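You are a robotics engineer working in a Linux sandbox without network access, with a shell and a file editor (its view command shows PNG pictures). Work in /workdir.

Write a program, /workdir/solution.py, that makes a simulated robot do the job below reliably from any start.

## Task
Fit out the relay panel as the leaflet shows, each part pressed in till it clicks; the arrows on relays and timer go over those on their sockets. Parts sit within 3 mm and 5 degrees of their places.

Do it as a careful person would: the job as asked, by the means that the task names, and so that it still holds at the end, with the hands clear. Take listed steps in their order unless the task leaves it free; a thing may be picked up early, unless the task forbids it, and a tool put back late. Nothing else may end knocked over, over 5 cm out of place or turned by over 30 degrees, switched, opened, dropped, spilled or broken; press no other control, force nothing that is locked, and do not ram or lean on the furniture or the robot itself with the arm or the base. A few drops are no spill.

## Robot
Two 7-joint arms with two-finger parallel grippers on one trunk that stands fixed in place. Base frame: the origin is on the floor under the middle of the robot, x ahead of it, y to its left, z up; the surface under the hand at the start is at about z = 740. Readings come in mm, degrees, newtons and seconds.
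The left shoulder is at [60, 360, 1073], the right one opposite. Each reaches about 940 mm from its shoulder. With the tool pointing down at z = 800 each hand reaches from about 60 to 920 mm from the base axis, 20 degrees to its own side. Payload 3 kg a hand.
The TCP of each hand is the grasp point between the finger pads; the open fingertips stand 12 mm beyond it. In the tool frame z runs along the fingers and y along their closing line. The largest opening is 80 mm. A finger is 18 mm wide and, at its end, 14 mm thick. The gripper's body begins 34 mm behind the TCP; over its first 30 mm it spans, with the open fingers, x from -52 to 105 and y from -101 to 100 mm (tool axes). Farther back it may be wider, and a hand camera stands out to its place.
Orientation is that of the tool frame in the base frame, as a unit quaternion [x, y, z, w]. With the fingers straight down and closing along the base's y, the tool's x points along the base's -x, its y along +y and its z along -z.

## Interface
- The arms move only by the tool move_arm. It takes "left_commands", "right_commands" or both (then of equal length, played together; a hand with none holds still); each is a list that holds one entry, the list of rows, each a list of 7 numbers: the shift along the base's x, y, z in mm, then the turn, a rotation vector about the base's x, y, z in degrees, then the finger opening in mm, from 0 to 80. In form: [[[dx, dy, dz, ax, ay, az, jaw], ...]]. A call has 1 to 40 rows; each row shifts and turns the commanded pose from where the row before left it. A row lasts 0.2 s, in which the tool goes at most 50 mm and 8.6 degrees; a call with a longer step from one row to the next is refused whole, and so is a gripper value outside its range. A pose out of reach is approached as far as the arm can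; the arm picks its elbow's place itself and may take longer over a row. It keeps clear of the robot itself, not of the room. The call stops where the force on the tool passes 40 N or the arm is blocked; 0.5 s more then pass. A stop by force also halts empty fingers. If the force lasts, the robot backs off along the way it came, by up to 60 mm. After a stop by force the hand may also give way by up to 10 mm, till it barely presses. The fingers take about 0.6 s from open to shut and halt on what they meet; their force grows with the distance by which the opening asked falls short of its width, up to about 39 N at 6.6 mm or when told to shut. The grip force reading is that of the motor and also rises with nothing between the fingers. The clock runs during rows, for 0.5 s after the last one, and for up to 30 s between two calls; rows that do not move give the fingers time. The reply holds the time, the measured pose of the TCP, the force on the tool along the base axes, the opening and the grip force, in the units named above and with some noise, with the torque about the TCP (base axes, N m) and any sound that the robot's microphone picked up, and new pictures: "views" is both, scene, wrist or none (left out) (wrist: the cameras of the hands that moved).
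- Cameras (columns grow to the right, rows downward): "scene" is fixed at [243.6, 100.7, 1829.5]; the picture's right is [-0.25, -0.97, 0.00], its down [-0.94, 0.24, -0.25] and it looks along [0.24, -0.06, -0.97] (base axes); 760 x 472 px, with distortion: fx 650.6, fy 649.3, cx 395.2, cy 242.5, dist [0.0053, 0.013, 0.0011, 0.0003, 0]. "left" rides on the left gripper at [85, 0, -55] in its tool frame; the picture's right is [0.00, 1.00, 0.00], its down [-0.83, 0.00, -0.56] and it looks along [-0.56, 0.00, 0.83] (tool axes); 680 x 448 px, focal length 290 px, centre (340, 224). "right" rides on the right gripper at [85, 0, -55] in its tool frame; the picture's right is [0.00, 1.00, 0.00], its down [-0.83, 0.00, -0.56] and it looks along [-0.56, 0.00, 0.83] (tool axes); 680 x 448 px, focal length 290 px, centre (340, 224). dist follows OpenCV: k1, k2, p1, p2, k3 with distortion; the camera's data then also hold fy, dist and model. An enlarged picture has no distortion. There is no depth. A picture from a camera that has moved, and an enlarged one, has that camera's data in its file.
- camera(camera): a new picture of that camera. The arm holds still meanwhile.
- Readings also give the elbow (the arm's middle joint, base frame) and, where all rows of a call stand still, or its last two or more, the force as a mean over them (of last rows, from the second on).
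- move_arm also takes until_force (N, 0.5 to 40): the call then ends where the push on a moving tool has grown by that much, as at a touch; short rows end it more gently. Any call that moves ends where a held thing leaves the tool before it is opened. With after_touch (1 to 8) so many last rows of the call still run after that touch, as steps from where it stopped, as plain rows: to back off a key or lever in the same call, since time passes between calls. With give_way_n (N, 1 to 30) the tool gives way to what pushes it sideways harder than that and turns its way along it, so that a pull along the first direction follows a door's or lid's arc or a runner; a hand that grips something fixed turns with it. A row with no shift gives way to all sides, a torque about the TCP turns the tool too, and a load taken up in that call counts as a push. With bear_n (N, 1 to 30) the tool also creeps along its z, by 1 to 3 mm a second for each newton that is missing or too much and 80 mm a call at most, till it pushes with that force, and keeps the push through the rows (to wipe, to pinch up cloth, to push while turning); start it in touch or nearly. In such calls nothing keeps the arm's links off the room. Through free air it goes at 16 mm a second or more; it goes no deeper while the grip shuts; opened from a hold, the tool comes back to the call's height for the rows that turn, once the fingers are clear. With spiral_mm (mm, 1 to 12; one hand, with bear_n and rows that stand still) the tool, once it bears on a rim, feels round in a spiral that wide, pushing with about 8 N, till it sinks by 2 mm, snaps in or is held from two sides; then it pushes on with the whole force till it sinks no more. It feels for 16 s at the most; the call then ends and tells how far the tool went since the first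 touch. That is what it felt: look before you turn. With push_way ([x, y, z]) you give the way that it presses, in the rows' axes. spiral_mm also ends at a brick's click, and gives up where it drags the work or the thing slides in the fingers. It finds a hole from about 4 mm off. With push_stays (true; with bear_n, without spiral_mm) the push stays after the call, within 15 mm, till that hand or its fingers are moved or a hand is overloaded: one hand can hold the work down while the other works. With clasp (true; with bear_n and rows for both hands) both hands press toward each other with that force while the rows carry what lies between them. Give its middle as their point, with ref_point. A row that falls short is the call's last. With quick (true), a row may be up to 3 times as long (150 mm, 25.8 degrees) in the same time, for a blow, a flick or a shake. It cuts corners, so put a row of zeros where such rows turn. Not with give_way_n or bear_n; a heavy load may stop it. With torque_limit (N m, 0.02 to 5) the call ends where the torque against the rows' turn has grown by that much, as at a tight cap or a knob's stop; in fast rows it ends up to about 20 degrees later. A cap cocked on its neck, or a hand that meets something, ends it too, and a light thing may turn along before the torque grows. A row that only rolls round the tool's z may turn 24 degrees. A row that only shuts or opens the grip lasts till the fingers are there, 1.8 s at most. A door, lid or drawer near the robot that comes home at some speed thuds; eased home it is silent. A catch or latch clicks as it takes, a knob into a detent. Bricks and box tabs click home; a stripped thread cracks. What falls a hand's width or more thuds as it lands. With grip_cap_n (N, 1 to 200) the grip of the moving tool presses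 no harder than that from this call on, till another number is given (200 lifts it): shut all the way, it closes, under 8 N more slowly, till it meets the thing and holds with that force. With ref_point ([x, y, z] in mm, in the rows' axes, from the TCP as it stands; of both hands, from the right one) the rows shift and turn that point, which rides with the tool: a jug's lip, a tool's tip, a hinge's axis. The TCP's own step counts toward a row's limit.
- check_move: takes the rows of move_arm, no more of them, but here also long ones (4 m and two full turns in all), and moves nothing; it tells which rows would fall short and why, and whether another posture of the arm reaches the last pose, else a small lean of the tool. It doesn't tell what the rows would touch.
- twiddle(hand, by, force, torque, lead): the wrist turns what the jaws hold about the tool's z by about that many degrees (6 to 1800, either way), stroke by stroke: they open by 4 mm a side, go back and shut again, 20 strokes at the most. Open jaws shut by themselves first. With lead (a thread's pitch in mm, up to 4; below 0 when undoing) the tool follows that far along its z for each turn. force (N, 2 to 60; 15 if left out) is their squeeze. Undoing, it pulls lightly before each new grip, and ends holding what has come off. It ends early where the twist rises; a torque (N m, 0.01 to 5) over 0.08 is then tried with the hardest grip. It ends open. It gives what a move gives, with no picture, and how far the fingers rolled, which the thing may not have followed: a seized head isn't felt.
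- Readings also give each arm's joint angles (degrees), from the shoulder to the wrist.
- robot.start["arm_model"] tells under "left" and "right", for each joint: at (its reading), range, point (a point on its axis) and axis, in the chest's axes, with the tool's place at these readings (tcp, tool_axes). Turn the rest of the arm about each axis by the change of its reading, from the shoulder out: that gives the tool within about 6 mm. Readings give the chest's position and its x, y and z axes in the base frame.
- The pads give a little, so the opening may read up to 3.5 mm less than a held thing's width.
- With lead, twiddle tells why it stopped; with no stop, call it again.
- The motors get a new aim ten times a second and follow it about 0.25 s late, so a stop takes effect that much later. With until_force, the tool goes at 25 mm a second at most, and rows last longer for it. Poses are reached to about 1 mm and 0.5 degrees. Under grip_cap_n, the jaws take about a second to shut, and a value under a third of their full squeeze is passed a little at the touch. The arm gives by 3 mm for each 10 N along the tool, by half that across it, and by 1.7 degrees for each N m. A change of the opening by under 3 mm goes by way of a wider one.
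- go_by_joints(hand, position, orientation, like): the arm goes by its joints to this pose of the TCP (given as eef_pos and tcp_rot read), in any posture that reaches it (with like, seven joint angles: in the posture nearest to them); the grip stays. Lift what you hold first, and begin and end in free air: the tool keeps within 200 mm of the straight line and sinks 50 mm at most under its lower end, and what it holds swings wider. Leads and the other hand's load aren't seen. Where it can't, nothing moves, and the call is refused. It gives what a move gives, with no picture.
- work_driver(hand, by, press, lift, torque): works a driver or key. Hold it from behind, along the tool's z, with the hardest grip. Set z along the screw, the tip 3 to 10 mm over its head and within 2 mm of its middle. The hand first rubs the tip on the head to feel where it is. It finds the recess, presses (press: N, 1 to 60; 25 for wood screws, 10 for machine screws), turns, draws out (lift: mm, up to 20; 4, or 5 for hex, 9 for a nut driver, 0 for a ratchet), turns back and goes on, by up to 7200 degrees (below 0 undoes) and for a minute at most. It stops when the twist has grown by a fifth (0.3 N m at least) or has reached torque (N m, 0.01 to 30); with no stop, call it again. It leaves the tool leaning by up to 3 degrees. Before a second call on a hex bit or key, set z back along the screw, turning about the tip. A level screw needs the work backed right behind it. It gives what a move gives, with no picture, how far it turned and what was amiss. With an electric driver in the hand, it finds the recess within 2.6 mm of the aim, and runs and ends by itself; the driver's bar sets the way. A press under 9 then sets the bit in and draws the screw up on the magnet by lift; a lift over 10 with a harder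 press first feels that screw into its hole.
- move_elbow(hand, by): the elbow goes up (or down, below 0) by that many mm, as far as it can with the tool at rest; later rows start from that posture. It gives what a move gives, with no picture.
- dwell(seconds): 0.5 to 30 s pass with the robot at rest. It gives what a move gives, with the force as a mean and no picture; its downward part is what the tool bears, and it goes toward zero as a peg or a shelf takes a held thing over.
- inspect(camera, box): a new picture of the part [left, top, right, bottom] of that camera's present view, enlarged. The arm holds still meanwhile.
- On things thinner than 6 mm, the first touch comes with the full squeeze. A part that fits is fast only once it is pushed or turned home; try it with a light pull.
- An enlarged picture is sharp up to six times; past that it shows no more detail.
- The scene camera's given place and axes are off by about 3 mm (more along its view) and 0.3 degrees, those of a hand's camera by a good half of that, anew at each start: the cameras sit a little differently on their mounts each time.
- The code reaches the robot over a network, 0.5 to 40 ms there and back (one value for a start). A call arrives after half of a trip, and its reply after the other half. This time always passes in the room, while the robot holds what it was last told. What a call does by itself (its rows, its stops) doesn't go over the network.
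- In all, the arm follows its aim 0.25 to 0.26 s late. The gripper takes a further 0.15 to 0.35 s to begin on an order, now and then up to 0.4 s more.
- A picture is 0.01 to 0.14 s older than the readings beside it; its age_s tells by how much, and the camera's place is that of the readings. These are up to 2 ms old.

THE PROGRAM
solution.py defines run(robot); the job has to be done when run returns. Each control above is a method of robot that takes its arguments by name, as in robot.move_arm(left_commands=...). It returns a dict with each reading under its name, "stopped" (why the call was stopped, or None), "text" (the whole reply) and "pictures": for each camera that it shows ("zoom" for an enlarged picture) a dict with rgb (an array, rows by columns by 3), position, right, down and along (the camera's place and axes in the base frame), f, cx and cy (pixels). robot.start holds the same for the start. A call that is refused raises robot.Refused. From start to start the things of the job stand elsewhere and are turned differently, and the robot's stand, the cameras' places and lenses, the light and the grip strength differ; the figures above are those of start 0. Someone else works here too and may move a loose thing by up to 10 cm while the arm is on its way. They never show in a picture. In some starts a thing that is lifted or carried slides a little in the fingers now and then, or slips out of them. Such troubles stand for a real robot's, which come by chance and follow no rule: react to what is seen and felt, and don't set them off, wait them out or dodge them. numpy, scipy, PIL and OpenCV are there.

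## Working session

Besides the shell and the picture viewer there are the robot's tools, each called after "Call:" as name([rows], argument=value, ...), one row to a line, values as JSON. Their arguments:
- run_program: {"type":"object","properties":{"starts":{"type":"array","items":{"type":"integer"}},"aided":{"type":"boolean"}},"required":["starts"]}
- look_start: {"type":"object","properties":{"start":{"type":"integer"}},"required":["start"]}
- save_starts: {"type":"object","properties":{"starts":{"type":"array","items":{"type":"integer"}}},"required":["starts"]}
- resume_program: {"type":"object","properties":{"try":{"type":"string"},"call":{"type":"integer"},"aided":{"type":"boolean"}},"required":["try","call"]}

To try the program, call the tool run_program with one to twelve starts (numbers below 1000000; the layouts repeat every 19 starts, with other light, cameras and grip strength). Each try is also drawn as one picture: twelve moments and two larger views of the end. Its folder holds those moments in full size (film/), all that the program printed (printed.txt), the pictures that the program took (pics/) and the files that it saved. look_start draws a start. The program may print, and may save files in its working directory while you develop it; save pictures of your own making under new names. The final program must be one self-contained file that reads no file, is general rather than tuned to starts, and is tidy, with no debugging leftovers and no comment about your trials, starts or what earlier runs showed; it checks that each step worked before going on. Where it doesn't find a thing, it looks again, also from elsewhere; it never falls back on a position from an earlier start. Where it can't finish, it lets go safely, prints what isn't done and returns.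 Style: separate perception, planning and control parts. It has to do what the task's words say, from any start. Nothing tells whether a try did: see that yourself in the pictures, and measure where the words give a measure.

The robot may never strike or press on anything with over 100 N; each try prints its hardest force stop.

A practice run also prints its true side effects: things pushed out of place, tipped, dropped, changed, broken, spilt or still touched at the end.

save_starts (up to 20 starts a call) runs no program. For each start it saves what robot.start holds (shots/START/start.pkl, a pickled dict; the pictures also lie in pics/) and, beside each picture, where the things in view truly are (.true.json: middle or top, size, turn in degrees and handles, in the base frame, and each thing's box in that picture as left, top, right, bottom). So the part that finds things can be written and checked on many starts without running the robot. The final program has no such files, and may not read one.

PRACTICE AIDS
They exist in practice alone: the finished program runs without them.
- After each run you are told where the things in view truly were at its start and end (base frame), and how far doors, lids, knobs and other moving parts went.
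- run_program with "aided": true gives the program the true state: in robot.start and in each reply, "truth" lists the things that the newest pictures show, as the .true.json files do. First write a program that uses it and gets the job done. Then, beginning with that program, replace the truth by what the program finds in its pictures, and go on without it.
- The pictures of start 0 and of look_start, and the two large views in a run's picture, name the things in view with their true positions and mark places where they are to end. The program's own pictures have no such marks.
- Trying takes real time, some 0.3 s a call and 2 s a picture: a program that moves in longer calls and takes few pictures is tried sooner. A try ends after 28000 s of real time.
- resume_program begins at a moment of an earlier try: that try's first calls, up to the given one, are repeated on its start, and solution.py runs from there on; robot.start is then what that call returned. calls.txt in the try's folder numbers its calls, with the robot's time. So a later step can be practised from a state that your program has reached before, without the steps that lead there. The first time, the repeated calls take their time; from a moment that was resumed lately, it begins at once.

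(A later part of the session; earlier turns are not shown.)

Call:
run_program(starts=[205], aided=true)

```text
start 205: the program ran to its end; ended at 447 s after 330 calls; force stops 0; side effects: none; picture: runs/031_start205/film.png
truly, at the start (base frame, mm): relay panel middle [551.0, -14.0, 759.0], turned -87.0 degrees; cartridge fuse middle [313.0, 126.0, 747.0], turned -102.0 degrees; cartridge fuse middle [333.0, 221.0, 747.0], turned 129.0 degrees; cartridge fuse middle [595.0, 253.0, 757.0], turned 79.0 degrees; fuse cover middle [411.0, 375.0, 771.0], turned 108.0 degrees; amber relay middle [335.0, -279.0, 771.0], turned -116.0 degrees; amber relay middle [360.0, -84.0, 771.0], turned 157.0 degrees; amber relay middle [303.0, -201.0, 771.0], turned 97.0 degrees; blue timer middle [389.0, -8.0, 774.0], turned -106.0 degrees; green terminal plug middle [532.0, -364.0, 764.0], turned 5.0 degrees; orange terminal plug middle [499.0, -421.0, 747.0], turned 55.0 degrees; fuse board middle [505.0, 270.0, 750.0], turned -88.0 degrees; relay board middle [462.0, -291.0, 752.0], turned -92.0 degrees; relay panel leaflet middle [765.0, -28.0, 873.0], turned -94.0 degrees
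truly, at the end (base frame, mm): relay panel middle [551.0, -14.0, 759.0], turned -87.0 degrees; cartridge fuse middle [579.0, 83.0, 773.0], turned -87.0 degrees; cartridge fuse middle [513.0, 81.0, 773.0], turned 93.0 degrees; cartridge fuse middle [546.0, 82.0, 773.0], turned 93.0 degrees; fuse cover middle [546.0, 82.0, 779.0], turned 93.0 degrees; amber relay middle [587.0, -66.0, 787.0], turned -87.0 degrees; amber relay middle [584.0, -2.0, 787.0], turned -87.0 degrees; amber relay middle [303.0, -201.0, 771.0], turned 97.0 degrees; blue timer middle [389.0, -8.0, 774.0], turned -106.0 degrees; green terminal plug middle [532.0, -364.0, 764.0], turned 5.0 degrees; orange terminal plug middle [499.0, -421.0, 747.0], turned 55.0 degrees
#324 Given up: practice stop
#330 Not done: relay K3, timer, green plug X1, orange plug X2
real 331 cpu 47
```

```bash
cd /workdir && cp tmp/final_v2.py solution.py && cmp solution.py runs/030_start200/solution.py && echo same && wc -l solution.py && ls runs | tail -30 && grep -n -i -E "truth|pickle|open\(|debug|hook|inject" solution.py | head
```

```text
same
2291 solution.py
027_start123
028_start124
028_start125
028_start126
028_start127
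028_start128
028_start129
028_start130
028_start131
029_start132
029_start133
029_start134
029_start135
029_start136
029_start137
029_start138
029_start143
030_start200
030_start201
030_start202
030_start203
030_start204
030_start205
030_start206
030_start207
030_start208
030_start209
030_start210
030_start211
031_start205
```

```bash
cd /workdir && cat tmp/chk.py && head -c 2500 tmp/end030.txt
```

```text
import numpy as np,sys
S={'f':[(-96,0,773),(-96,33,773),(-96,-33,773)],'c':[(-96,0,779.3)],'r':[(-10,34,787),(54,34,787),(-10,-34,787)],'t':[(54,-34,789.3)],'g':[(116,30,768.3)],'o':[(116,-30,768.3)]}
for line in open(sys.argv[1]):
    v=line.split(); st=v[0]; px,py,pa=map(float,v[1:4]); P=np.array(v[4:],float).reshape(10,4)
    c,s=np.cos(np.radians(pa)),np.sin(np.radians(pa)); used=set(); D=[];A=[]
    for k,(x,y,z,a) in zip('fffcrrrtgo',P):
        l=np.array([c*(x-px)+s*(y-py),-s*(x-px)+c*(y-py),z]); d=np.linalg.norm(np.array(S[k])-l,axis=1); used.add((k,d.argmin())); D.append(d.min())
        m=180 if k in 'fc' else 360; A.append(abs((a-pa+m/2)%m-m/2))
    print(st,'slots',len(used),'worst mm %.1f'%max(D),'worst deg %.0f'%max(A))
200 634 -15 -89 633 81 773 91 666 81 773 91 600 80 773 91 633 81 779 91 668 -69 787 -90 667 -5 787 -90 599 -5 787 -90 600 -69 789 -89 665 -130 768 -89 605 -131 768 -89
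201 640 -99 -87 636 -3 773 -87 603 -4 773 -87 669 -2 773 -87 636 -3 779 93 605 -90 787 -87 673 -87 787 -87 676 -151 787 -88 608 -154 789 -87 675 -213 768 -87 615 -216 767 -87
202 509 84 -88 539 182 773 92 506 181 773 92 473 179 773 -88 506 180 779 -88 475 93 787 -88 545 31 787 -87 543 95 787 -88 477 29 789 -88 544 -31 768 -88 484 -33 768 -88
203 608 26 11 520 -24 773 11 508 41 773 11 514 8 773 11 514 8 779 11 592 58 787 11 654 70 787 11 604 -9 787 11 667 3 789 11 716 78 767 11 728 19 767 11
204 665 -91 173 764 -69 774 -7 757 -135 773 -7 761 -102 773 173 760 -102 779 173 607 -118 787 173 671 -126 787 173 679 -58 787 173 615 -51 789 173 546 -107 768 173 553 -47 767 173
206 517 -99 -83 538 0 773 97 472 -8 773 97 505 -4 773 97 505 -4 779 -83 549 -85 787 -83 482 -93 787 -83 557 -148 787 -83 489 -157 789 -83 561 -211 768 -83 501 -218 767 -83
207 547 36 161 628 -27 773 -19 639 4 773 161 649 36 773 -19 638 5 779 161 546 0 787 161 485 21 787 161 568 65 787 162 507 86 789 161 428 45 767 161 448 102 767 161
208 638 -125 -88 603 -30 773 92 669 -28 773 -88 636 -29 773 -88 636 -29 779 91 674 -178 787 -89 604 -116 787 -89 672 -114 787 -88 606 -180 789 -89 671 -240 768 -89 612 -241 767 -89
209 488 45 -90 454 140 773 90 520 141 773 90 487 140 773 -90 487 141 779 90 454 54 787 -89 522 55 787 -89 522 -9 787 -89 455 -10 789 -90 519 -71 768 -89 459 -72 768 -89
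210 528 -86 -4 432 -80 773 176 430 -113 773 -4 434 -47 773 176 432 -80 779 176 520 -52 787 -4 584 -56 787 -4 515 -120 787 -3 579 -124 789 -4 646 -64 768 -4 642 -124 767 -4
211 654 90 -90 687 186 773 -90 621 186 773 90 654 186 773 -90 654 186 779 90 620 100 787 -90 688 36 787 -90 688 100 787 -90 620 36 789 -90 684 -26 768 -90 624 -25 768 -91
```

Call:
run_program(starts=[212,213,214,215,216,217,218,219,220,221,222,223])

```text
start 212: the program ran to its end; ended at 880 s after 618 calls; force stops 0; side effects: none; picture: runs/032_start212/film.png
truly, at the start (base frame, mm): relay panel middle [604.0, -60.0, 759.0], turned -90.0 degrees; cartridge fuse middle [427.0, 97.0, 747.0], turned -32.0 degrees; cartridge fuse middle [564.0, 176.0, 757.0], turned -46.0 degrees; cartridge fuse middle [468.0, -104.0, 747.0], turned -15.0 degrees; fuse cover middle [489.0, 314.0, 772.0], turned -37.0 degrees; amber relay middle [715.0, -109.0, 771.0], turned -164.0 degrees; amber relay middle [420.0, -34.0, 771.0], turned -130.0 degrees; amber relay middle [472.0, -161.0, 771.0], turned -101.0 degrees; blue timer middle [733.0, -261.0, 774.0], turned 136.0 degrees; green terminal plug middle [417.0, -146.0, 754.0], turned -153.0 degrees; orange terminal plug middle [474.0, -209.0, 754.0], turned 135.0 degrees; relay board middle [536.0, -365.0, 752.0], turned -82.0 degrees; fuse board middle [594.0, 244.0, 750.0], turned -85.0 degrees
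truly, at the end (base frame, mm): relay panel middle [603.0, -60.0, 759.0], turned -90.0 degrees; cartridge fuse middle [603.0, 36.0, 773.0], turned -90.0 degrees; cartridge fuse middle [570.0, 36.0, 773.0], turned -90.0 degrees; cartridge fuse middle [636.0, 36.0, 773.0], turned 90.0 degrees; fuse cover middle [603.0, 36.0, 779.0], turned -90.0 degrees; amber relay middle [569.0, -50.0, 787.0], turned -90.0 degrees; amber relay middle [637.0, -50.0, 787.0], turned -90.0 degrees; amber relay middle [638.0, -114.0, 787.0], turned -90.0 degrees; blue timer middle [570.0, -114.0, 789.0], turned -90.0 degrees; green terminal plug middle [634.0, -176.0, 768.0], turned -89.0 degrees; orange terminal plug middle [574.0, -176.0, 767.0], turned -90.0 degrees
middle fuse: home
back fuse: home
front fuse: home
fuse cover: home
relay K1: home
relay K2: home
relay K3: the part left the fingers on the way
The relay is out of the fingers.
relay K3: home
timer: home
green plug X1: home
orange plug X2: home
All parts are home.

start 213: the program ran to its end; ended at 907 s after 621 calls; force stops 0; side effects: none; picture: runs/032_start213/film.png
truly, at the start (base frame, mm): relay panel middle [533.0, -64.0, 759.0], turned -85.0 degrees; cartridge fuse middle [652.0, 93.0, 747.0], turned -65.0 degrees; cartridge fuse middle [726.0, 150.0, 757.0], turned -112.0 degrees; cartridge fuse middle [641.0, 352.0, 747.0], turned 169.0 degrees; fuse cover middle [686.0, 258.0, 775.0], turned 140.0 degrees; amber relay middle [658.0, -62.0, 771.0], turned -28.0 degrees; amber relay middle [781.0, -237.0, 771.0], turned 90.0 degrees; amber relay middle [605.0, -454.0, 771.0], turned 125.0 degrees; blue timer middle [738.0, -167.0, 757.0], turned 95.0 degrees; green terminal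 plug middle [758.0, -69.0, 754.0], turned 137.0 degrees; orange terminal plug middle [792.0, -323.0, 747.0], turned -90.0 degrees; fuse board middle [624.0, 220.0, 750.0], turned -90.0 degrees; relay board middle [624.0, -340.0, 752.0], turned -90.0 degrees; relay panel leaflet middle [918.0, -16.0, 873.0], turned -88.0 degrees
truly, at the end (base frame, mm): relay panel middle [533.0, -64.0, 759.0], turned -85.0 degrees; cartridge fuse middle [524.0, 31.0, 773.0], turned -85.0 degrees; cartridge fuse middle [557.0, 34.0, 773.0], turned -85.0 degrees; cartridge fuse middle [492.0, 28.0, 773.0], turned 95.0 degrees; fuse cover middle [524.0, 31.0, 779.0], turned 95.0 degrees; amber relay middle [566.0, -51.0, 787.0], turned -85.0 degrees; amber relay middle [498.0, -57.0, 787.0], turned -85.0 degrees; amber relay middle [571.0, -115.0, 787.0], turned -85.0 degrees; blue timer middle [503.0, -121.0, 789.0], turned -85.0 degrees; green terminal plug middle [572.0, -177.0, 768.0], turned -85.0 degrees; orange terminal plug middle [513.0, -183.0, 768.0], turned -85.0 degrees
middle fuse: home
back fuse: home
front fuse: home
fuse cover: home
relay K1: home
relay K2: home
relay K3: home
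timer: home
green plug X1: home
orange plug X2: home
All parts are home.

start 214: the program ran to its end; ended at 1105 s after 754 calls; force stops 0; side effects: none; picture: runs/032_start214/film.png
truly, at the start (base frame, mm): relay panel middle [515.0, 43.0, 759.0], turned -92.0 degrees; cartridge fuse middle [550.0, 301.0, 757.0], turned 117.0 degrees; cartridge fuse middle [387.0, 197.0, 747.0], turned 14.0 degrees; cartridge fuse middle [606.0, 236.0, 747.0], turned 61.0 degrees; fuse cover middle [525.0, 437.0, 773.0], turned -108.0 degrees; amber relay middle [632.0, -147.0, 771.0], turned -141.0 degrees; amber relay middle [382.0, -235.0, 781.0], turned 58.0 degrees; amber relay middle [338.0, -79.0, 757.0], turned 35.0 degrees; blue timer middle [325.0, -12.0, 774.0], turned -168.0 degrees; green terminal plug middle [461.0, -374.0, 747.0], turned -161.0 degrees; orange terminal plug middle [545.0, -327.0, 764.0], turned 43.0 degrees; fuse board middle [474.0, 320.0, 750.0], turned -90.0 degrees; relay board middle [474.0, -240.0, 752.0], turned -90.0 degrees; relay panel leaflet middle [778.0, -7.0, 873.0], turned -89.0 degrees
truly, at the end (base frame, mm): relay panel middle [514.0, 44.0, 759.0], turned -92.0 degrees; cartridge fuse middle [517.0, 140.0, 773.0], turned 88.0 degrees; cartridge fuse middle [484.0, 141.0, 773.0], turned 88.0 degrees; cartridge fuse middle [550.0, 138.0, 773.0], turned 88.0 degrees; fuse cover middle [517.0, 140.0, 779.0], turned -92.0 degrees; amber relay middle [548.0, 53.0, 787.0], turned -91.0 degrees; amber relay middle [546.0, -11.0, 787.0], turned -91.0 degrees; amber relay middle [480.0, 55.0, 787.0], turned -92.0 degrees; blue timer middle [478.0, -9.0, 789.0], turned -91.0 degrees; green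 terminal plug middle [540.0, -73.0, 768.0], turned -92.0 degrees; orange terminal plug middle [480.0, -71.0, 768.0], turned -92.0 degrees
middle fuse: home
back fuse: home
front fuse: home
fuse cover: home
relay K1: home
relay K2: home
relay K3: home
timer: home
green plug X1: home
orange plug X2: home
All parts are home.

start 215: the program ran to its end; ended at 1212 s after 837 calls; force stops 0; side effects: none; picture: runs/032_start215/film.png
truly, at the start (base frame, mm): relay panel middle [497.0, 91.0, 759.0], turned -164.0 degrees; cartridge fuse middle [620.0, 261.0, 747.0], turned 108.0 degrees; cartridge fuse middle [334.0, 265.0, 747.0], turned 124.0 degrees; cartridge fuse middle [419.0, 273.0, 757.0], turned -173.0 degrees; fuse cover middle [352.0, 375.0, 775.0], turned 77.0 degrees; amber relay middle [567.0, -92.0, 757.0], turned 163.0 degrees; amber relay middle [557.0, -334.0, 781.0], turned -53.0 degrees; amber relay middle [350.0, -118.0, 771.0], turned 0.0 degrees; blue timer middle [532.0, -64.0, 774.0], turned -119.0 degrees; green terminal plug middle [520.0, -204.0, 764.0], turned -48.0 degrees; orange terminal plug middle [571.0, -204.0, 764.0], turned 129.0 degrees; relay board middle [474.0, -240.0, 752.0], turned -90.0 degrees; fuse board middle [474.0, 320.0, 750.0], turned -90.0 degrees; relay panel leaflet middle [818.0, 54.0, 873.0], turned -97.0 degrees
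truly, at the end (base frame, mm): relay panel middle [496.0, 91.0, 759.0], turned -164.0 degrees; cartridge fuse middle [578.0, 149.0, 773.0], turned 16.0 degrees; cartridge fuse middle [588.0, 118.0, 773.0], turned -164.0 degrees; cartridge fuse middle [597.0, 86.0, 773.0], turned 16.0 degrees; fuse cover middle [588.0, 118.0, 779.0], turned -164.0 degrees; amber relay middle [496.0, 127.0, 787.0], turned -164.0 degrees; amber relay middle [515.0, 61.0, 787.0], turned -164.0 degrees; amber relay middle [453.0, 43.0, 787.0], turned -164.0 degrees; blue timer middle [434.0, 109.0, 789.0], turned -164.0 degrees; green terminal plug middle [393.0, 30.0, 767.0], turned -164.0 degrees; orange terminal plug middle [376.0, 88.0, 767.0], turned -164.0 degrees
middle fuse: home
back fuse: home
front fuse: the fingers caught on something
front fuse: home
fuse cover: home
relay K1: home
relay K2: home
relay K3: home
timer: home
green plug X1: things do not lie as they did
green plug X1: the part left the fingers on the way
The green plug is out of the fingers.
green plug X1: home
orange plug X2: home
All parts are home.

start 216: the program ran to its end; ended at 1183 s after 837 calls; force stops 0; side effects: none; picture: runs/032_start216/film.png
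truly, at the start (base frame, mm): relay panel middle [670.0, -21.0, 759.0], turned -101.0 degrees; cartridge fuse middle [687.0, 251.0, 757.0], turned -79.0 degrees; cartridge fuse middle [466.0, 9.0, 747.0], turned 128.0 degrees; cartridge fuse middle [452.0, 131.0, 747.0], turned 162.0 degrees; fuse cover middle [546.0, 348.0, 775.0], turned -119.0 degrees; amber relay middle [413.0, -234.0, 771.0], turned -19.0 degrees; amber relay middle [483.0, -123.0, 771.0], turned -34.0 degrees; amber relay middle [759.0, -256.0, 757.0], turned -101.0 degrees; blue timer middle [526.0, -398.0, 784.0], turned 42.0 degrees; green terminal plug middle [633.0, -392.0, 764.0], turned 164.0 degrees; orange terminal plug middle [432.0, -174.0, 755.0], turned -106.0 degrees; fuse board middle [600.0, 285.0, 750.0], turned -91.0 degrees; relay board middle [580.0, -313.0, 752.0], turned -88.0 degrees
truly, at the end (base frame, mm): relay panel middle [670.0, -21.0, 759.0], turned -101.0 degrees; cartridge fuse middle [655.0, 79.0, 773.0], turned 79.0 degrees; cartridge fuse middle [688.0, 73.0, 773.0], turned 79.0 degrees; cartridge fuse middle [720.0, 67.0, 773.0], turned 79.0 degrees; fuse cover middle [688.0, 74.0, 779.0], turned -101.0 degrees; amber relay middle [694.0, -80.0, 787.0], turned -101.0 degrees; amber relay middle [705.0, -17.0, 787.0], turned -101.0 degrees; amber relay middle [639.0, -5.0, 787.0], turned -101.0 degrees; blue timer middle [627.0, -67.0, 789.0], turned -101.0 degrees; green terminal plug middle [678.0, -140.0, 767.0], turned -101.0 degrees; orange terminal plug middle [619.0, -129.0, 768.0], turned -101.0 degrees
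middle fuse: home
back fuse: home
front fuse: things do not lie as they did
front fuse: home
fuse cover: home
relay K1: home
relay K2: home
relay K3: home
timer: home
green plug X1: the part left the fingers on the way
The green plug is out of the fingers.
green plug X1: home
orange plug X2: the part left the fingers on the way
The orange plug is out of the fingers.
orange plug X2: home
All parts are home.

start 217: the program ran to its end; ended at 794 s after 571 calls; force stops 0; side effects: none; picture: runs/032_start217/film.png
truly, at the start (base frame, mm): relay panel middle [607.0, 48.0, 759.0], turned -89.0 degrees; cartridge fuse middle [727.0, 102.0, 747.0], turned 12.0 degrees; cartridge fuse middle [654.0, 376.0, 757.0], turned -65.0 degrees; cartridge fuse middle [500.0, 250.0, 757.0], turned 125.0 degrees; fuse cover middle [463.0, 414.0, 773.0], turned -95.0 degrees; amber relay middle [590.0, -327.0, 781.0], turned 4.0 degrees; amber relay middle [462.0, -62.0, 771.0], turned 10.0 degrees; amber relay middle [490.0, -8.0, 771.0], turned -69.0 degrees; green terminal plug middle [694.0, -289.0, 764.0], turned 114.0 degrees; orange terminal plug middle [413.0, -28.0, 755.0], turned 138.0 degrees; relay board middle [608.0, -260.0, 752.0], turned -104.0 degrees; fuse board middle [580.0, 341.0, 750.0], turned -87.0 degrees; relay panel leaflet middle [916.0, -33.0, 873.0], turned -87.0 degrees
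truly, at the end (base frame, mm): relay panel middle [608.0, 48.0, 759.0], turned -89.0 degrees; cartridge fuse middle [606.0, 144.0, 773.0], turned 91.0 degrees; cartridge fuse middle [639.0, 144.0, 773.0], turned -89.0 degrees; cartridge fuse middle [573.0, 143.0, 773.0], turned 91.0 degrees; fuse cover middle [606.0, 144.0, 779.0], turned -89.0 degrees; amber relay middle [573.0, 58.0, 787.0], turned -89.0 degrees; amber relay middle [641.0, 59.0, 787.0], turned -89.0 degrees; amber relay middle [643.0, -5.0, 787.0], turned -88.0 degrees; blue timer middle [575.0, -6.0, 789.0], turned -89.0 degrees; green terminal plug middle [640.0, -67.0, 768.0], turned -89.0 degrees; orange terminal plug middle [580.0, -68.0, 768.0], turned -89.0 degrees
middle fuse: home
back fuse: home
front fuse: things do not lie as they did
front fuse: home
fuse cover: home
relay K1: home
relay K2: home
relay K3: home
timer: home
green plug X1: home
orange plug X2: home
All parts are home.

start 218: the program ran to its end; ended at 1332 s after 946 calls; force stops 0; side effects: none; picture: runs/032_start218/film.png
truly, at the start (base frame, mm): relay panel middle [632.0, 44.0, 759.0], turned -99.0 degrees; cartridge fuse middle [504.0, 72.0, 747.0], turned -94.0 degrees; cartridge fuse middle [508.0, 399.0, 757.0], turned -102.0 degrees; cartridge fuse middle [687.0, 314.0, 757.0], turned 95.0 degrees; fuse cover middle [600.0, 441.0, 773.0], turned 37.0 degrees; amber relay middle [591.0, -261.0, 774.0], turned 177.0 degrees; amber relay middle [581.0, -328.0, 781.0], turned 152.0 degrees; amber relay middle [493.0, -299.0, 781.0], turned 108.0 degrees; blue timer middle [727.0, -227.0, 774.0], turned -141.0 degrees; green terminal plug middle [436.0, -20.0, 754.0],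 turned 169.0 degrees; orange terminal plug middle [440.0, -334.0, 755.0], turned -103.0 degrees; relay board middle [574.0, -240.0, 752.0], turned -90.0 degrees; fuse board middle [574.0, 320.0, 750.0], turned -90.0 degrees
truly, at the end (base frame, mm): relay panel middle [632.0, 43.0, 759.0], turned -99.0 degrees; cartridge fuse middle [680.0, 133.0, 773.0], turned -99.0 degrees; cartridge fuse middle [647.0, 138.0, 773.0], turned -99.0 degrees; cartridge fuse middle [614.0, 143.0, 773.0], turned 81.0 degrees; fuse cover middle [647.0, 138.0, 779.0], turned 81.0 degrees; amber relay middle [600.0, 59.0, 787.0], turned -99.0 degrees; amber relay middle [667.0, 48.0, 787.0], turned -99.0 degrees; amber relay middle [657.0, -15.0, 787.0], turned -99.0 degrees; blue timer middle [590.0, -5.0, 789.0], turned -99.0 degrees; green terminal plug middle [166.0, -22.0, 62.0], turned 173.0 degrees; orange terminal plug middle [440.0, -334.0, 755.0], turned -103.0 degrees
middle fuse: home
back fuse: home
front fuse: home
fuse cover: home
relay K1: home
relay K2: home
relay K3: home
timer: home
green plug X1: the part left the fingers on the way
The green plug is out of the fingers.
green plug X1: no green plug is found
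green plug X1: no green plug is found
green plug X1: no green plug is found
green plug X1: no green plug is found
green plug X1: no green plug is found
green plug X1: no green plug is found
green plug X1: no green plug is found
Given up: the green plug X1 could not be fitted
Not done: green plug X1, orange plug X2

start 219: the program ran to its end; ended at 794 s after 575 calls; force stops 0; side effects: none; picture: runs/032_start219/film.png
truly, at the start (base frame, mm): relay panel middle [634.0, -15.0, 759.0], turned -89.0 degrees; cartridge fuse middle [765.0, 88.0, 747.0], turned 125.0 degrees; cartridge fuse middle [460.0, 74.0, 747.0], turned 54.0 degrees; cartridge fuse middle [582.0, 190.0, 757.0], turned 103.0 degrees; fuse cover middle [764.0, 232.0, 772.0], turned -23.0 degrees; amber relay middle [641.0, -388.0, 781.0], turned 66.0 degrees; amber relay middle [779.0, -221.0, 771.0], turned 84.0 degrees; amber relay middle [526.0, -348.0, 781.0], turned 122.0 degrees; blue timer middle [751.0, -304.0, 774.0], turned -26.0 degrees; green terminal plug middle [502.0, -68.0, 754.0], turned -50.0 degrees; orange terminal plug middle [479.0, -324.0, 755.0], turned 96.0 degrees; relay board middle [624.0, -290.0, 752.0], turned -90.0 degrees; fuse board middle [617.0, 275.0, 750.0], turned -88.0 degrees
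truly, at the end (base frame, mm): relay panel middle [634.0, -15.0, 759.0], turned -89.0 degrees; cartridge fuse middle [666.0, 81.0, 773.0], turned 91.0 degrees; cartridge fuse middle [633.0, 81.0, 773.0], turned 91.0 degrees; cartridge fuse middle [600.0, 80.0, 773.0], turned 91.0 degrees; fuse cover middle [633.0, 81.0, 779.0], turned 91.0 degrees; amber relay middle [669.0, -68.0, 787.0], turned -89.0 degrees; amber relay middle [668.0, -4.0, 787.0], turned -90.0 degrees; amber relay middle [600.0, -5.0, 787.0], turned -90.0 degrees; blue timer middle [601.0, -69.0, 789.0], turned -89.0 degrees; green terminal plug middle [665.0, -130.0, 768.0], turned -89.0 degrees; orange terminal plug middle [605.0, -131.0, 768.0], turned -89.0 degrees
middle fuse: things do not lie as they did
middle fuse: home
back fuse: home
front fuse: home
fuse cover: home
relay K1: home
relay K2: home
relay K3: home
timer: home
green plug X1: home
orange plug X2: home
All parts are home.

start 220: the program ran to its end; ended at 997 s after 718 calls; force stops 0; side effects: none; picture: runs/032_start220/film.png
truly, at the start (base frame, mm): relay panel middle [640.0, -99.0, 759.0], turned -88.0 degrees; cartridge fuse middle [486.0, 51.0, 747.0], turned -100.0 degrees; cartridge fuse middle [783.0, -74.0, 747.0], turned 159.0 degrees; cartridge fuse middle [717.0, 238.0, 757.0], turned -83.0 degrees; fuse cover middle [549.0, 225.0, 775.0], turned 67.0 degrees; amber relay middle [512.0, -156.0, 757.0], turned 136.0 degrees; amber relay middle [602.0, -510.0, 771.0], turned 138.0 degrees; amber relay middle [487.0, -259.0, 757.0], turned 61.0 degrees; blue timer middle [459.0, -328.0, 774.0], turned 141.0 degrees; green terminal plug middle [779.0, -381.0, 754.0],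 turned 53.0 degrees; orange terminal plug middle [461.0, -397.0, 755.0], turned -145.0 degrees; relay board middle [623.0, -384.0, 752.0], turned -89.0 degrees; fuse board middle [624.0, 170.0, 750.0], turned -90.0 degrees
truly, at the end (base frame, mm): relay panel middle [639.0, -99.0, 759.0], turned -87.0 degrees; cartridge fuse middle [668.0, -2.0, 773.0], turned -87.0 degrees; cartridge fuse middle [602.0, -4.0, 773.0], turned 93.0 degrees; cartridge fuse middle [635.0, -3.0, 773.0], turned -87.0 degrees; fuse cover middle [635.0, -3.0, 779.0], turned 93.0 degrees; amber relay middle [676.0, -151.0, 787.0], turned -88.0 degrees; amber relay middle [673.0, -87.0, 787.0], turned -88.0 degrees; amber relay middle [605.0, -90.0, 787.0], turned -87.0 degrees; blue timer middle [608.0, -154.0, 789.0], turned -87.0 degrees; green terminal plug middle [675.0, -213.0, 768.0], turned -87.0 degrees; orange terminal plug middle [615.0, -216.0, 768.0], turned -87.0 degrees
middle fuse: home
back fuse: home
front fuse: things do not lie as they did
front fuse: home
fuse cover: home
relay K1: home
relay K2: the part left the fingers on the way
The relay is out of the fingers.
relay K2: home
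relay K3: home
timer: home
green plug X1: home
orange plug X2: home
All parts are home.

start 221: the program ran to its end; ended at 991 s after 719 calls; force stops 0; side effects: none; picture: runs/032_start221/film.png
truly, at the start (base frame, mm): relay panel middle [510.0, 84.0, 759.0], turned -88.0 degrees; cartridge fuse middle [327.0, 257.0, 747.0], turned -114.0 degrees; cartridge fuse middle [331.0, 98.0, 747.0], turned 140.0 degrees; cartridge fuse middle [390.0, 181.0, 747.0], turned -47.0 degrees; fuse cover middle [494.0, 398.0, 775.0], turned -170.0 degrees; amber relay middle [642.0, -150.0, 757.0], turned -110.0 degrees; amber relay middle [311.0, 176.0, 771.0], turned 178.0 degrees; amber relay middle [404.0, -310.0, 771.0], turned 149.0 degrees; blue timer middle [477.0, -274.0, 784.0], turned -144.0 degrees; green terminal plug middle [369.0, -59.0, 754.0], turned 153.0 degrees; orange terminal plug middle [607.0, -220.0, 755.0], turned -122.0 degrees; relay board middle [474.0, -190.0, 752.0], turned -90.0 degrees; fuse board middle [441.0, 387.0, 750.0], turned -79.0 degrees; relay panel leaflet middle [812.0, 19.0, 873.0], turned -81.0 degrees
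truly, at the end (base frame, mm): relay panel middle [509.0, 84.0, 759.0], turned -88.0 degrees; cartridge fuse middle [539.0, 182.0, 773.0], turned 92.0 degrees; cartridge fuse middle [506.0, 179.0, 773.0], turned 92.0 degrees; cartridge fuse middle [473.0, 178.0, 773.0], turned -88.0 degrees; fuse cover middle [506.0, 180.0, 779.0], turned -88.0 degrees; amber relay middle [475.0, 93.0, 787.0], turned -88.0 degrees; amber relay middle [545.0, 31.0, 787.0], turned -88.0 degrees; amber relay middle [543.0, 95.0, 787.0], turned -88.0 degrees; blue timer middle [477.0, 29.0, 789.0], turned -88.0 degrees; green terminal plug middle [543.0, -31.0, 767.0], turned -88.0 degrees; orange terminal plug middle [483.0, -33.0, 767.0], turned -88.0 degrees
middle fuse: home
back fuse: home
front fuse: home
fuse cover: home
relay K1: home
relay K2: home
relay K3: the part left the fingers on the way
The relay is out of the fingers.
relay K3: home
timer: home
green plug X1: the green plug is not in the fingers
The green plug is out of the fingers.
green plug X1: the part left the fingers on the way
The green plug is out of the fingers.
green plug X1: the part left the fingers on the way
The green plug is out of the fingers.
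green plug X1: home
orange plug X2: home
All parts are home.

start 222: the program ran to its end; ended at 947 s after 648 calls; force stops 0; side effects: none; picture: runs/032_start222/film.png
truly, at the start (base frame, mm): relay panel middle [608.0, 26.0, 759.0], turned 11.0 degrees; cartridge fuse middle [428.0, 201.0, 747.0], turned -18.0 degrees; cartridge fuse middle [410.0, 90.0, 747.0], turned -146.0 degrees; cartridge fuse middle [537.0, 370.0, 757.0], turned -6.0 degrees; fuse cover middle [654.0, 379.0, 775.0], turned -5.0 degrees; amber relay middle [410.0, -157.0, 771.0], turned 78.0 degrees; amber relay middle [432.0, -274.0, 771.0], turned -86.0 degrees; amber relay middle [591.0, -374.0, 781.0], turned -40.0 degrees; blue timer middle [716.0, -277.0, 774.0], turned -172.0 degrees; green terminal plug middle [665.0, -170.0, 747.0], turned -172.0 degrees; orange terminal plug middle [460.0, -124.0, 755.0], turned -72.0 degrees; fuse board middle [602.0, 279.0, 750.0], turned -87.0 degrees; relay board middle [574.0, -290.0, 752.0], turned -90.0 degrees; relay panel leaflet middle [912.0, -64.0, 873.0], turned -89.0 degrees
truly, at the end (base frame, mm): relay panel middle [608.0, 26.0, 759.0], turned 11.0 degrees; cartridge fuse middle [520.0, -25.0, 773.0], turned 11.0 degrees; cartridge fuse middle [514.0, 8.0, 773.0], turned 11.0 degrees; cartridge fuse middle [508.0, 40.0, 773.0], turned -169.0 degrees; fuse cover middle [513.0, 8.0, 779.0], turned 11.0 degrees; amber relay middle [591.0, 58.0, 787.0], turned 11.0 degrees; amber relay middle [654.0, 70.0, 787.0], turned 12.0 degrees; amber relay middle [604.0, -9.0, 787.0], turned 11.0 degrees; blue timer middle [667.0, 3.0, 789.0], turned 11.0 degrees; green terminal plug middle [716.0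, 78.0, 767.0], turned 11.0 degrees; orange terminal plug middle [728.0, 19.0, 767.0], turned 12.0 degrees
middle fuse: home
back fuse: home
front fuse: home
fuse cover: home
relay K1: home
relay K2: home
relay K3: home
timer: things do not lie as they did
timer: home
green plug X1: home
orange plug X2: home
All parts are home.

start 223: the program ran to its end; ended at 932 s after 644 calls; force stops 0; side effects: none; picture: runs/032_start223/film.png
truly, at the start (base frame, mm): relay panel middle [665.0, -91.0, 759.0], turned 173.0 degrees; cartridge fuse middle [743.0, 60.0, 747.0], turned 179.0 degrees; cartridge fuse middle [532.0, 87.0, 747.0], turned 125.0 degrees; cartridge fuse middle [530.0, 172.0, 747.0], turned -108.0 degrees; fuse cover middle [729.0, 212.0, 775.0], turned -80.0 degrees; amber relay middle [795.0, -281.0, 771.0], turned 76.0 degrees; amber relay middle [635.0, -382.0, 781.0], turned 70.0 degrees; amber relay middle [511.0, -288.0, 771.0], turned 23.0 degrees; blue timer middle [779.0, -411.0, 784.0], turned -85.0 degrees; green terminal plug middle [603.0, -254.0, 754.0], turned -124.0 degrees; orange terminal plug middle [507.0, -399.0, 755.0], turned -81.0 degrees; relay board middle [674.0, -390.0, 752.0], turned -90.0 degrees; fuse board middle [674.0, 170.0, 750.0], turned -90.0 degrees
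truly, at the end (base frame, mm): relay panel middle [664.0, -92.0, 759.0], turned 173.0 degrees; cartridge fuse middle [764.0, -71.0, 773.0], turned 173.0 degrees; cartridge fuse middle [760.0, -104.0, 773.0], turned 173.0 degrees; cartridge fuse middle [756.0, -136.0, 773.0], turned 173.0 degrees; fuse cover middle [759.0, -103.0, 779.0], turned -7.0 degrees; amber relay middle [670.0, -127.0, 787.0], turned 173.0 degrees; amber relay middle [606.0, -119.0, 787.0], turned 173.0 degrees; amber relay middle [678.0, -59.0, 787.0], turned 173.0 degrees; blue timer middle [615.0, -51.0, 789.0], turned 173.0 degrees; green terminal plug middle [546.0, -107.0, 768.0], turned 173.0 degrees; orange terminal plug middle [553.0, -47.0, 767.0], turned 173.0 degrees
middle fuse: home
back fuse: home
front fuse: the part left the fingers on the way
The fuse is out of the fingers.
front fuse: home
fuse cover: the fuse cover is not in the fingers
The fuse cover is out of the fingers.
fuse cover: home
relay K1: home
relay K2: home
relay K3: home
timer: home
green plug X1: home
orange plug X2: home
All parts are home.
```

```bash
cd /workdir && ls runs/032_start218 runs/032_start218/film && ls runs/032_start218/pics | wc -l && ls runs/032_start218/pics | tail -5 && head -c 600 runs/032_start218/calls.txt && wc -l runs/032_start218/calls.txt
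```

```text
runs/032_start218:
calls.txt
film
film.png
pics
printed.txt
solution.py

runs/032_start218/film:
00_0s.png
01_48s.png
02_98s.png
03_140s.png
04_221s.png
05_307s.png
06_478s.png
07_658s.png
08_814s.png
09_951s.png
10_1171s.png
11_1332s.png
494
993_left.png
997_right.json
997_right.png
999_right.json
999_right.png
1 1.3 s move_arm
2 3.8 s move_arm
3 4.6 s move_arm
4 6.5 s move_arm
5 8.6 s move_arm
6 11.0 s move_arm
7 11.0 s camera
8 13.2 s move_arm
9 13.2 s camera
10 14.5 s go_by_joints
11 16.6 s move_arm
12 16.7 s camera
13 18.9 s move_arm
14 18.9 s camera
15 20.8 s move_arm
16 22.8 s move_arm
17 25.3 s move_arm
18 25.3 s camera
19 27.5 s move_arm
20 27.5 s camera
21 29.7 s move_arm
22 29.7 s camera
23 31.9 s move_arm
24 31.9 s camera
25 33.9 s move_arm
26 35.8 s move_arm
27 48.3 s check_move
28 50.5 s move_arm
29 52.7 s move_arm
30 54.0 s go_by_joints
31 56.1 s move_arm
32 56.2 s inspect
33 56.3 s che946 runs/032_start218/calls.txt
```

View /workdir/runs/032_start218/film.png

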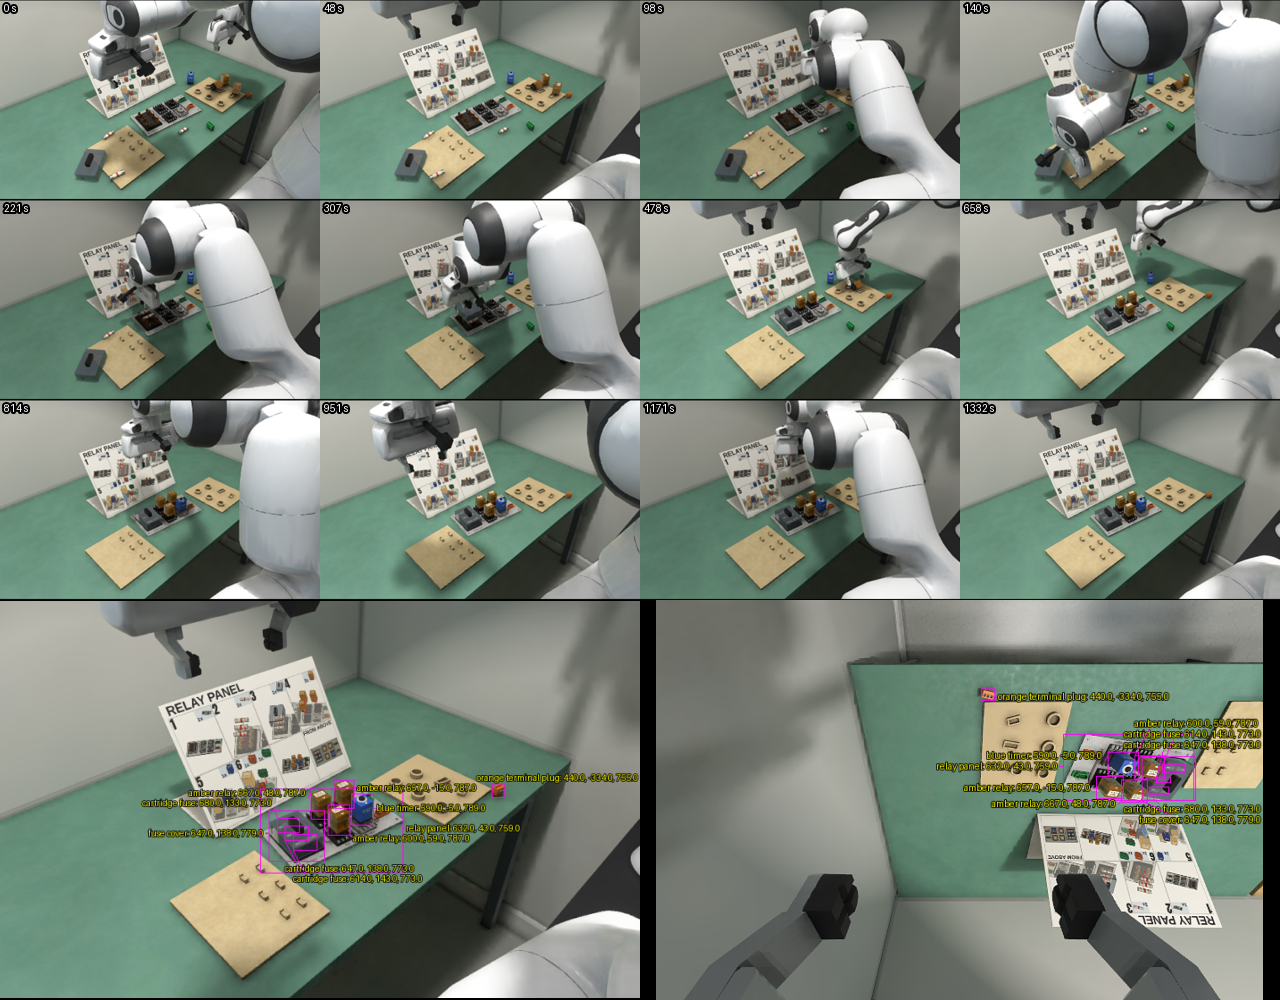

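```bash
cd /workdir && awk '$2>690 && $2<830' runs/032_start218/calls.txt | tr '\n' ';' ; echo; ls runs/032_start218/pics | grep png | sort -n | tr '\n' ' '; cat tmp/pm.py; cat runs/032_start218/pics/999_right.json
```

```text
482 693.5 s move_arm;483 694.2 s move_arm;484 695.8 s move_arm;485 698.5 s move_arm;486 698.6 s inspect;487 699.9 s move_arm;488 701.2 s go_by_joints;489 703.7 s move_arm;490 706.3 s move_arm;491 706.6 s check_move;492 708.5 s move_arm;493 708.8 s check_move;494 711.3 s move_arm;495 713.6 s move_arm;496 713.6 s inspect;497 713.8 s check_move;498 715.0 s go_by_joints;499 717.2 s move_arm;500 717.2 s inspect;501 717.4 s check_move;502 719.2 s move_arm;503 719.3 s inspect;504 721.1 s check_move;505 723.1 s move_arm;506 725.5 s move_arm;507 727.9 s move_arm;508 729.1 s go_by_joints;509 731.5 s move_arm;510 732.6 s move_arm;511 732.7 s camera;512 733.7 s move_arm;513 735.4 s move_arm;514 737.6 s move_arm;515 739.1 s move_arm;516 741.3 s move_arm;517 744.7 s move_arm;518 747.4 s move_arm;519 748.5 s move_arm;520 750.1 s move_arm;521 752.0 s move_arm;522 753.8 s move_arm;523 754.1 s check_move;524 756.6 s move_arm;525 758.9 s move_arm;526 759.0 s camera;527 759.1 s check_move;528 760.6 s go_by_joints;529 762.9 s move_arm;530 763.0 s camera;531 763.1 s check_move;532 765.6 s move_arm;533 765.6 s camera;534 765.8 s check_move;535 767.8 s move_arm;536 769.8 s move_arm;537 769.8 s camera;538 772.9 s move_arm;539 775.2 s move_arm;540 777.5 s move_arm;541 777.6 s camera;542 779.8 s move_arm;543 779.8 s camera;544 782.0 s move_arm;545 782.0 s camera;546 784.1 s move_arm;547 784.2 s camera;548 786.1 s move_arm;549 788.1 s move_arm;550 789.7 s move_arm;551 792.1 s move_arm;552 792.1 s camera;553 794.4 s move_arm;554 794.5 s camera;555 796.6 s move_arm;556 796.7 s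 camera;557 798.8 s move_arm;558 798.9 s camera;559 800.8 s move_arm;560 802.8 s move_arm;561 806.3 s move_arm;562 806.4 s camera;563 809.1 s move_arm;564 809.2 s camera;565 811.5 s move_arm;566 811.6 s camera;567 813.5 s move_arm;568 815.5 s move_arm;569 815.5 s camera;570 817.7 s move_arm;571 819.8 s move_arm;572 822.3 s move_arm;573 822.3 s camera;574 824.9 s move_arm;575 824.9 s camera;576 827.3 s move_arm;577 827.3 s camera;578 829.5 s move_arm;
000_left.png 000_right.png 000_scene.png 008_left.png 011_left.png 014_left.png 017_left.png 022_right.png 024_right.png 026_right.png 029_right.png 039_zoom.png 044_zoom.png 048_zoom.png 054_zoom.png 060_zoom.png 070_zoom.png 077_zoom.png 082_zoom.png 087_zoom.png 093_zoom.png 103_zoom.png 107_zoom.png 110_zoom.png 118_left.png 129_zoom.png 130_left.png 134_zoom.png 135_left.png 142_zoom.png 150_zoom.png 153_zoom.png 156_zoom.png 163_left.png 173_zoom.png 174_left.png 179_zoom.png 180_left.png 187_zoom.png 193_zoom.png 196_zoom.png 200_zoom.png 206_left.png 216_zoom.png 217_left.png 221_zoom.png 222_left.png 228_zoom.png 236_zoom.png 240_zoom.png 243_zoom.png 249_left.png 258_zoom.png 259_left.png 264_zoom.png 265_left.png 271_zoom.png 279_zoom.png 282_zoom.png 285_zoom.png 291_right.png 304_zoom.png 305_right.png 309_zoom.png 310_right.png 316_zoom.png 326_zoom.png 329_zoom.png 333_zoom.png 339_right.png 352_zoom.png 353_right.png 357_zoom.png 358_right.png 364_zoom.png 371_zoom.png 374_zoom.png 377_zoom.png 383_right.png 398_zoom.png 412_zoom.png 417_zoom.png 420_zoom.png 427_right.png 443_zoom.png 458_zoom.png 461_zoom.png 465_zoom.png 470_right.png 483_zoom.png 484_right.png 488_zoom.png 489_right.png 494_zoom.png 500_zoom.png 503_zoom.png 507_zoom.png 512_right.png 521_zoom.png 522_right.png 526_zoom.png 527_right.png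 535_zoom.png 545_zoom.png 549_zoom.png 552_zoom.png 561_left.png 576_left.png 580_left.png 583_left.png 587_left.png 592_left.png 594_left.png 596_left.png 598_left.png 603_right.png 605_right.png 607_right.png 609_right.png 613_left.png 615_left.png 617_left.png 621_left.png 625_right.png 627_right.png 629_right.png 632_right.png 639_left.png 642_left.png 645_left.png 649_left.png 654_left.png 656_left.png 658_left.png 660_left.png 664_right.png 666_right.png 668_right.png 670_right.png 674_left.png 676_left.png 678_left.png 681_left.png 685_right.png 688_right.png 690_right.png 693_right.png 700_left.png 703_left.png 706_left.png 711_left.png 715_left.png 717_left.png 719_left.png 721_left.png 726_right.png 728_right.png 730_right.png 732_right.png 736_left.png 738_left.png 740_left.png 743_left.png 747_right.png 749_right.png 751_right.png 755_right.png 764_left.png 767_left.png 770_left.png 774_left.png 778_left.png 780_left.png 782_left.png 784_left.png 788_right.png 790_right.png 793_right.png 795_right.png 799_left.png 802_left.png 804_left.png 807_left.png 811_right.png 813_right.png 815_right.png 818_right.png 825_left.png 828_left.png 831_left.png 835_left.png 840_left.png 842_left.png 845_left.png 847_left.png 851_right.png 853_right.png 855_right.png 857_right.png 861_left.png 863_left.png 865_left.png 868_left.png 872_right.png 874_right.png 876_right.png 879_right.png 887_left.png 890_left.png 893_left.png 897_left.png 902_left.png 904_left.png 907_left.png 909_left.png 913_right.png 915_right.png 917_right.png 919_right.png 923_left.png 925_left.png 927_left.png 930_left.png 935_right.png 937_right.png 939_right.png 942_right.png 949_left.png 952_left.png 955_left.png 959_left.png 964_left.png 966_left.png 969_left.png 971_left.png 975_right.png 977_right.png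 979_right.png 981_right.png 986_left.png 988_left.png 990_left.png 993_left.png 997_right.png 999_right.png 1001_right.png 1004_right.png import sys,glob,cv2,numpy as np
ims=[]
for n in sys.argv[2:]:
    f=glob.glob(f'/workdir/runs/{sys.argv[1]}/pics/{int(n):03d}_*.png')[0]; im=cv2.resize(cv2.imread(f),(400,264)); cv2.putText(im,n,(5,20),0,0.7,(0,255,255),2); ims.append(im)
while len(ims)%4: ims.append(0*ims[0])
cv2.imwrite('/workdir/tmp/m.png',np.vstack([np.hstack(ims[i:i+4]) for i in range(0,len(ims),4)]))
{"position": [263.9, -223.7, 1124.8], "right": [-0.3365, 0.9417, -0.0023], "down": [0.8718, 0.3125, 0.3773], "along": [0.356, 0.125, -0.9261], "f": 290.1, "cx": 340.0, "cy": 224.0, "age_s": 0.031}
```

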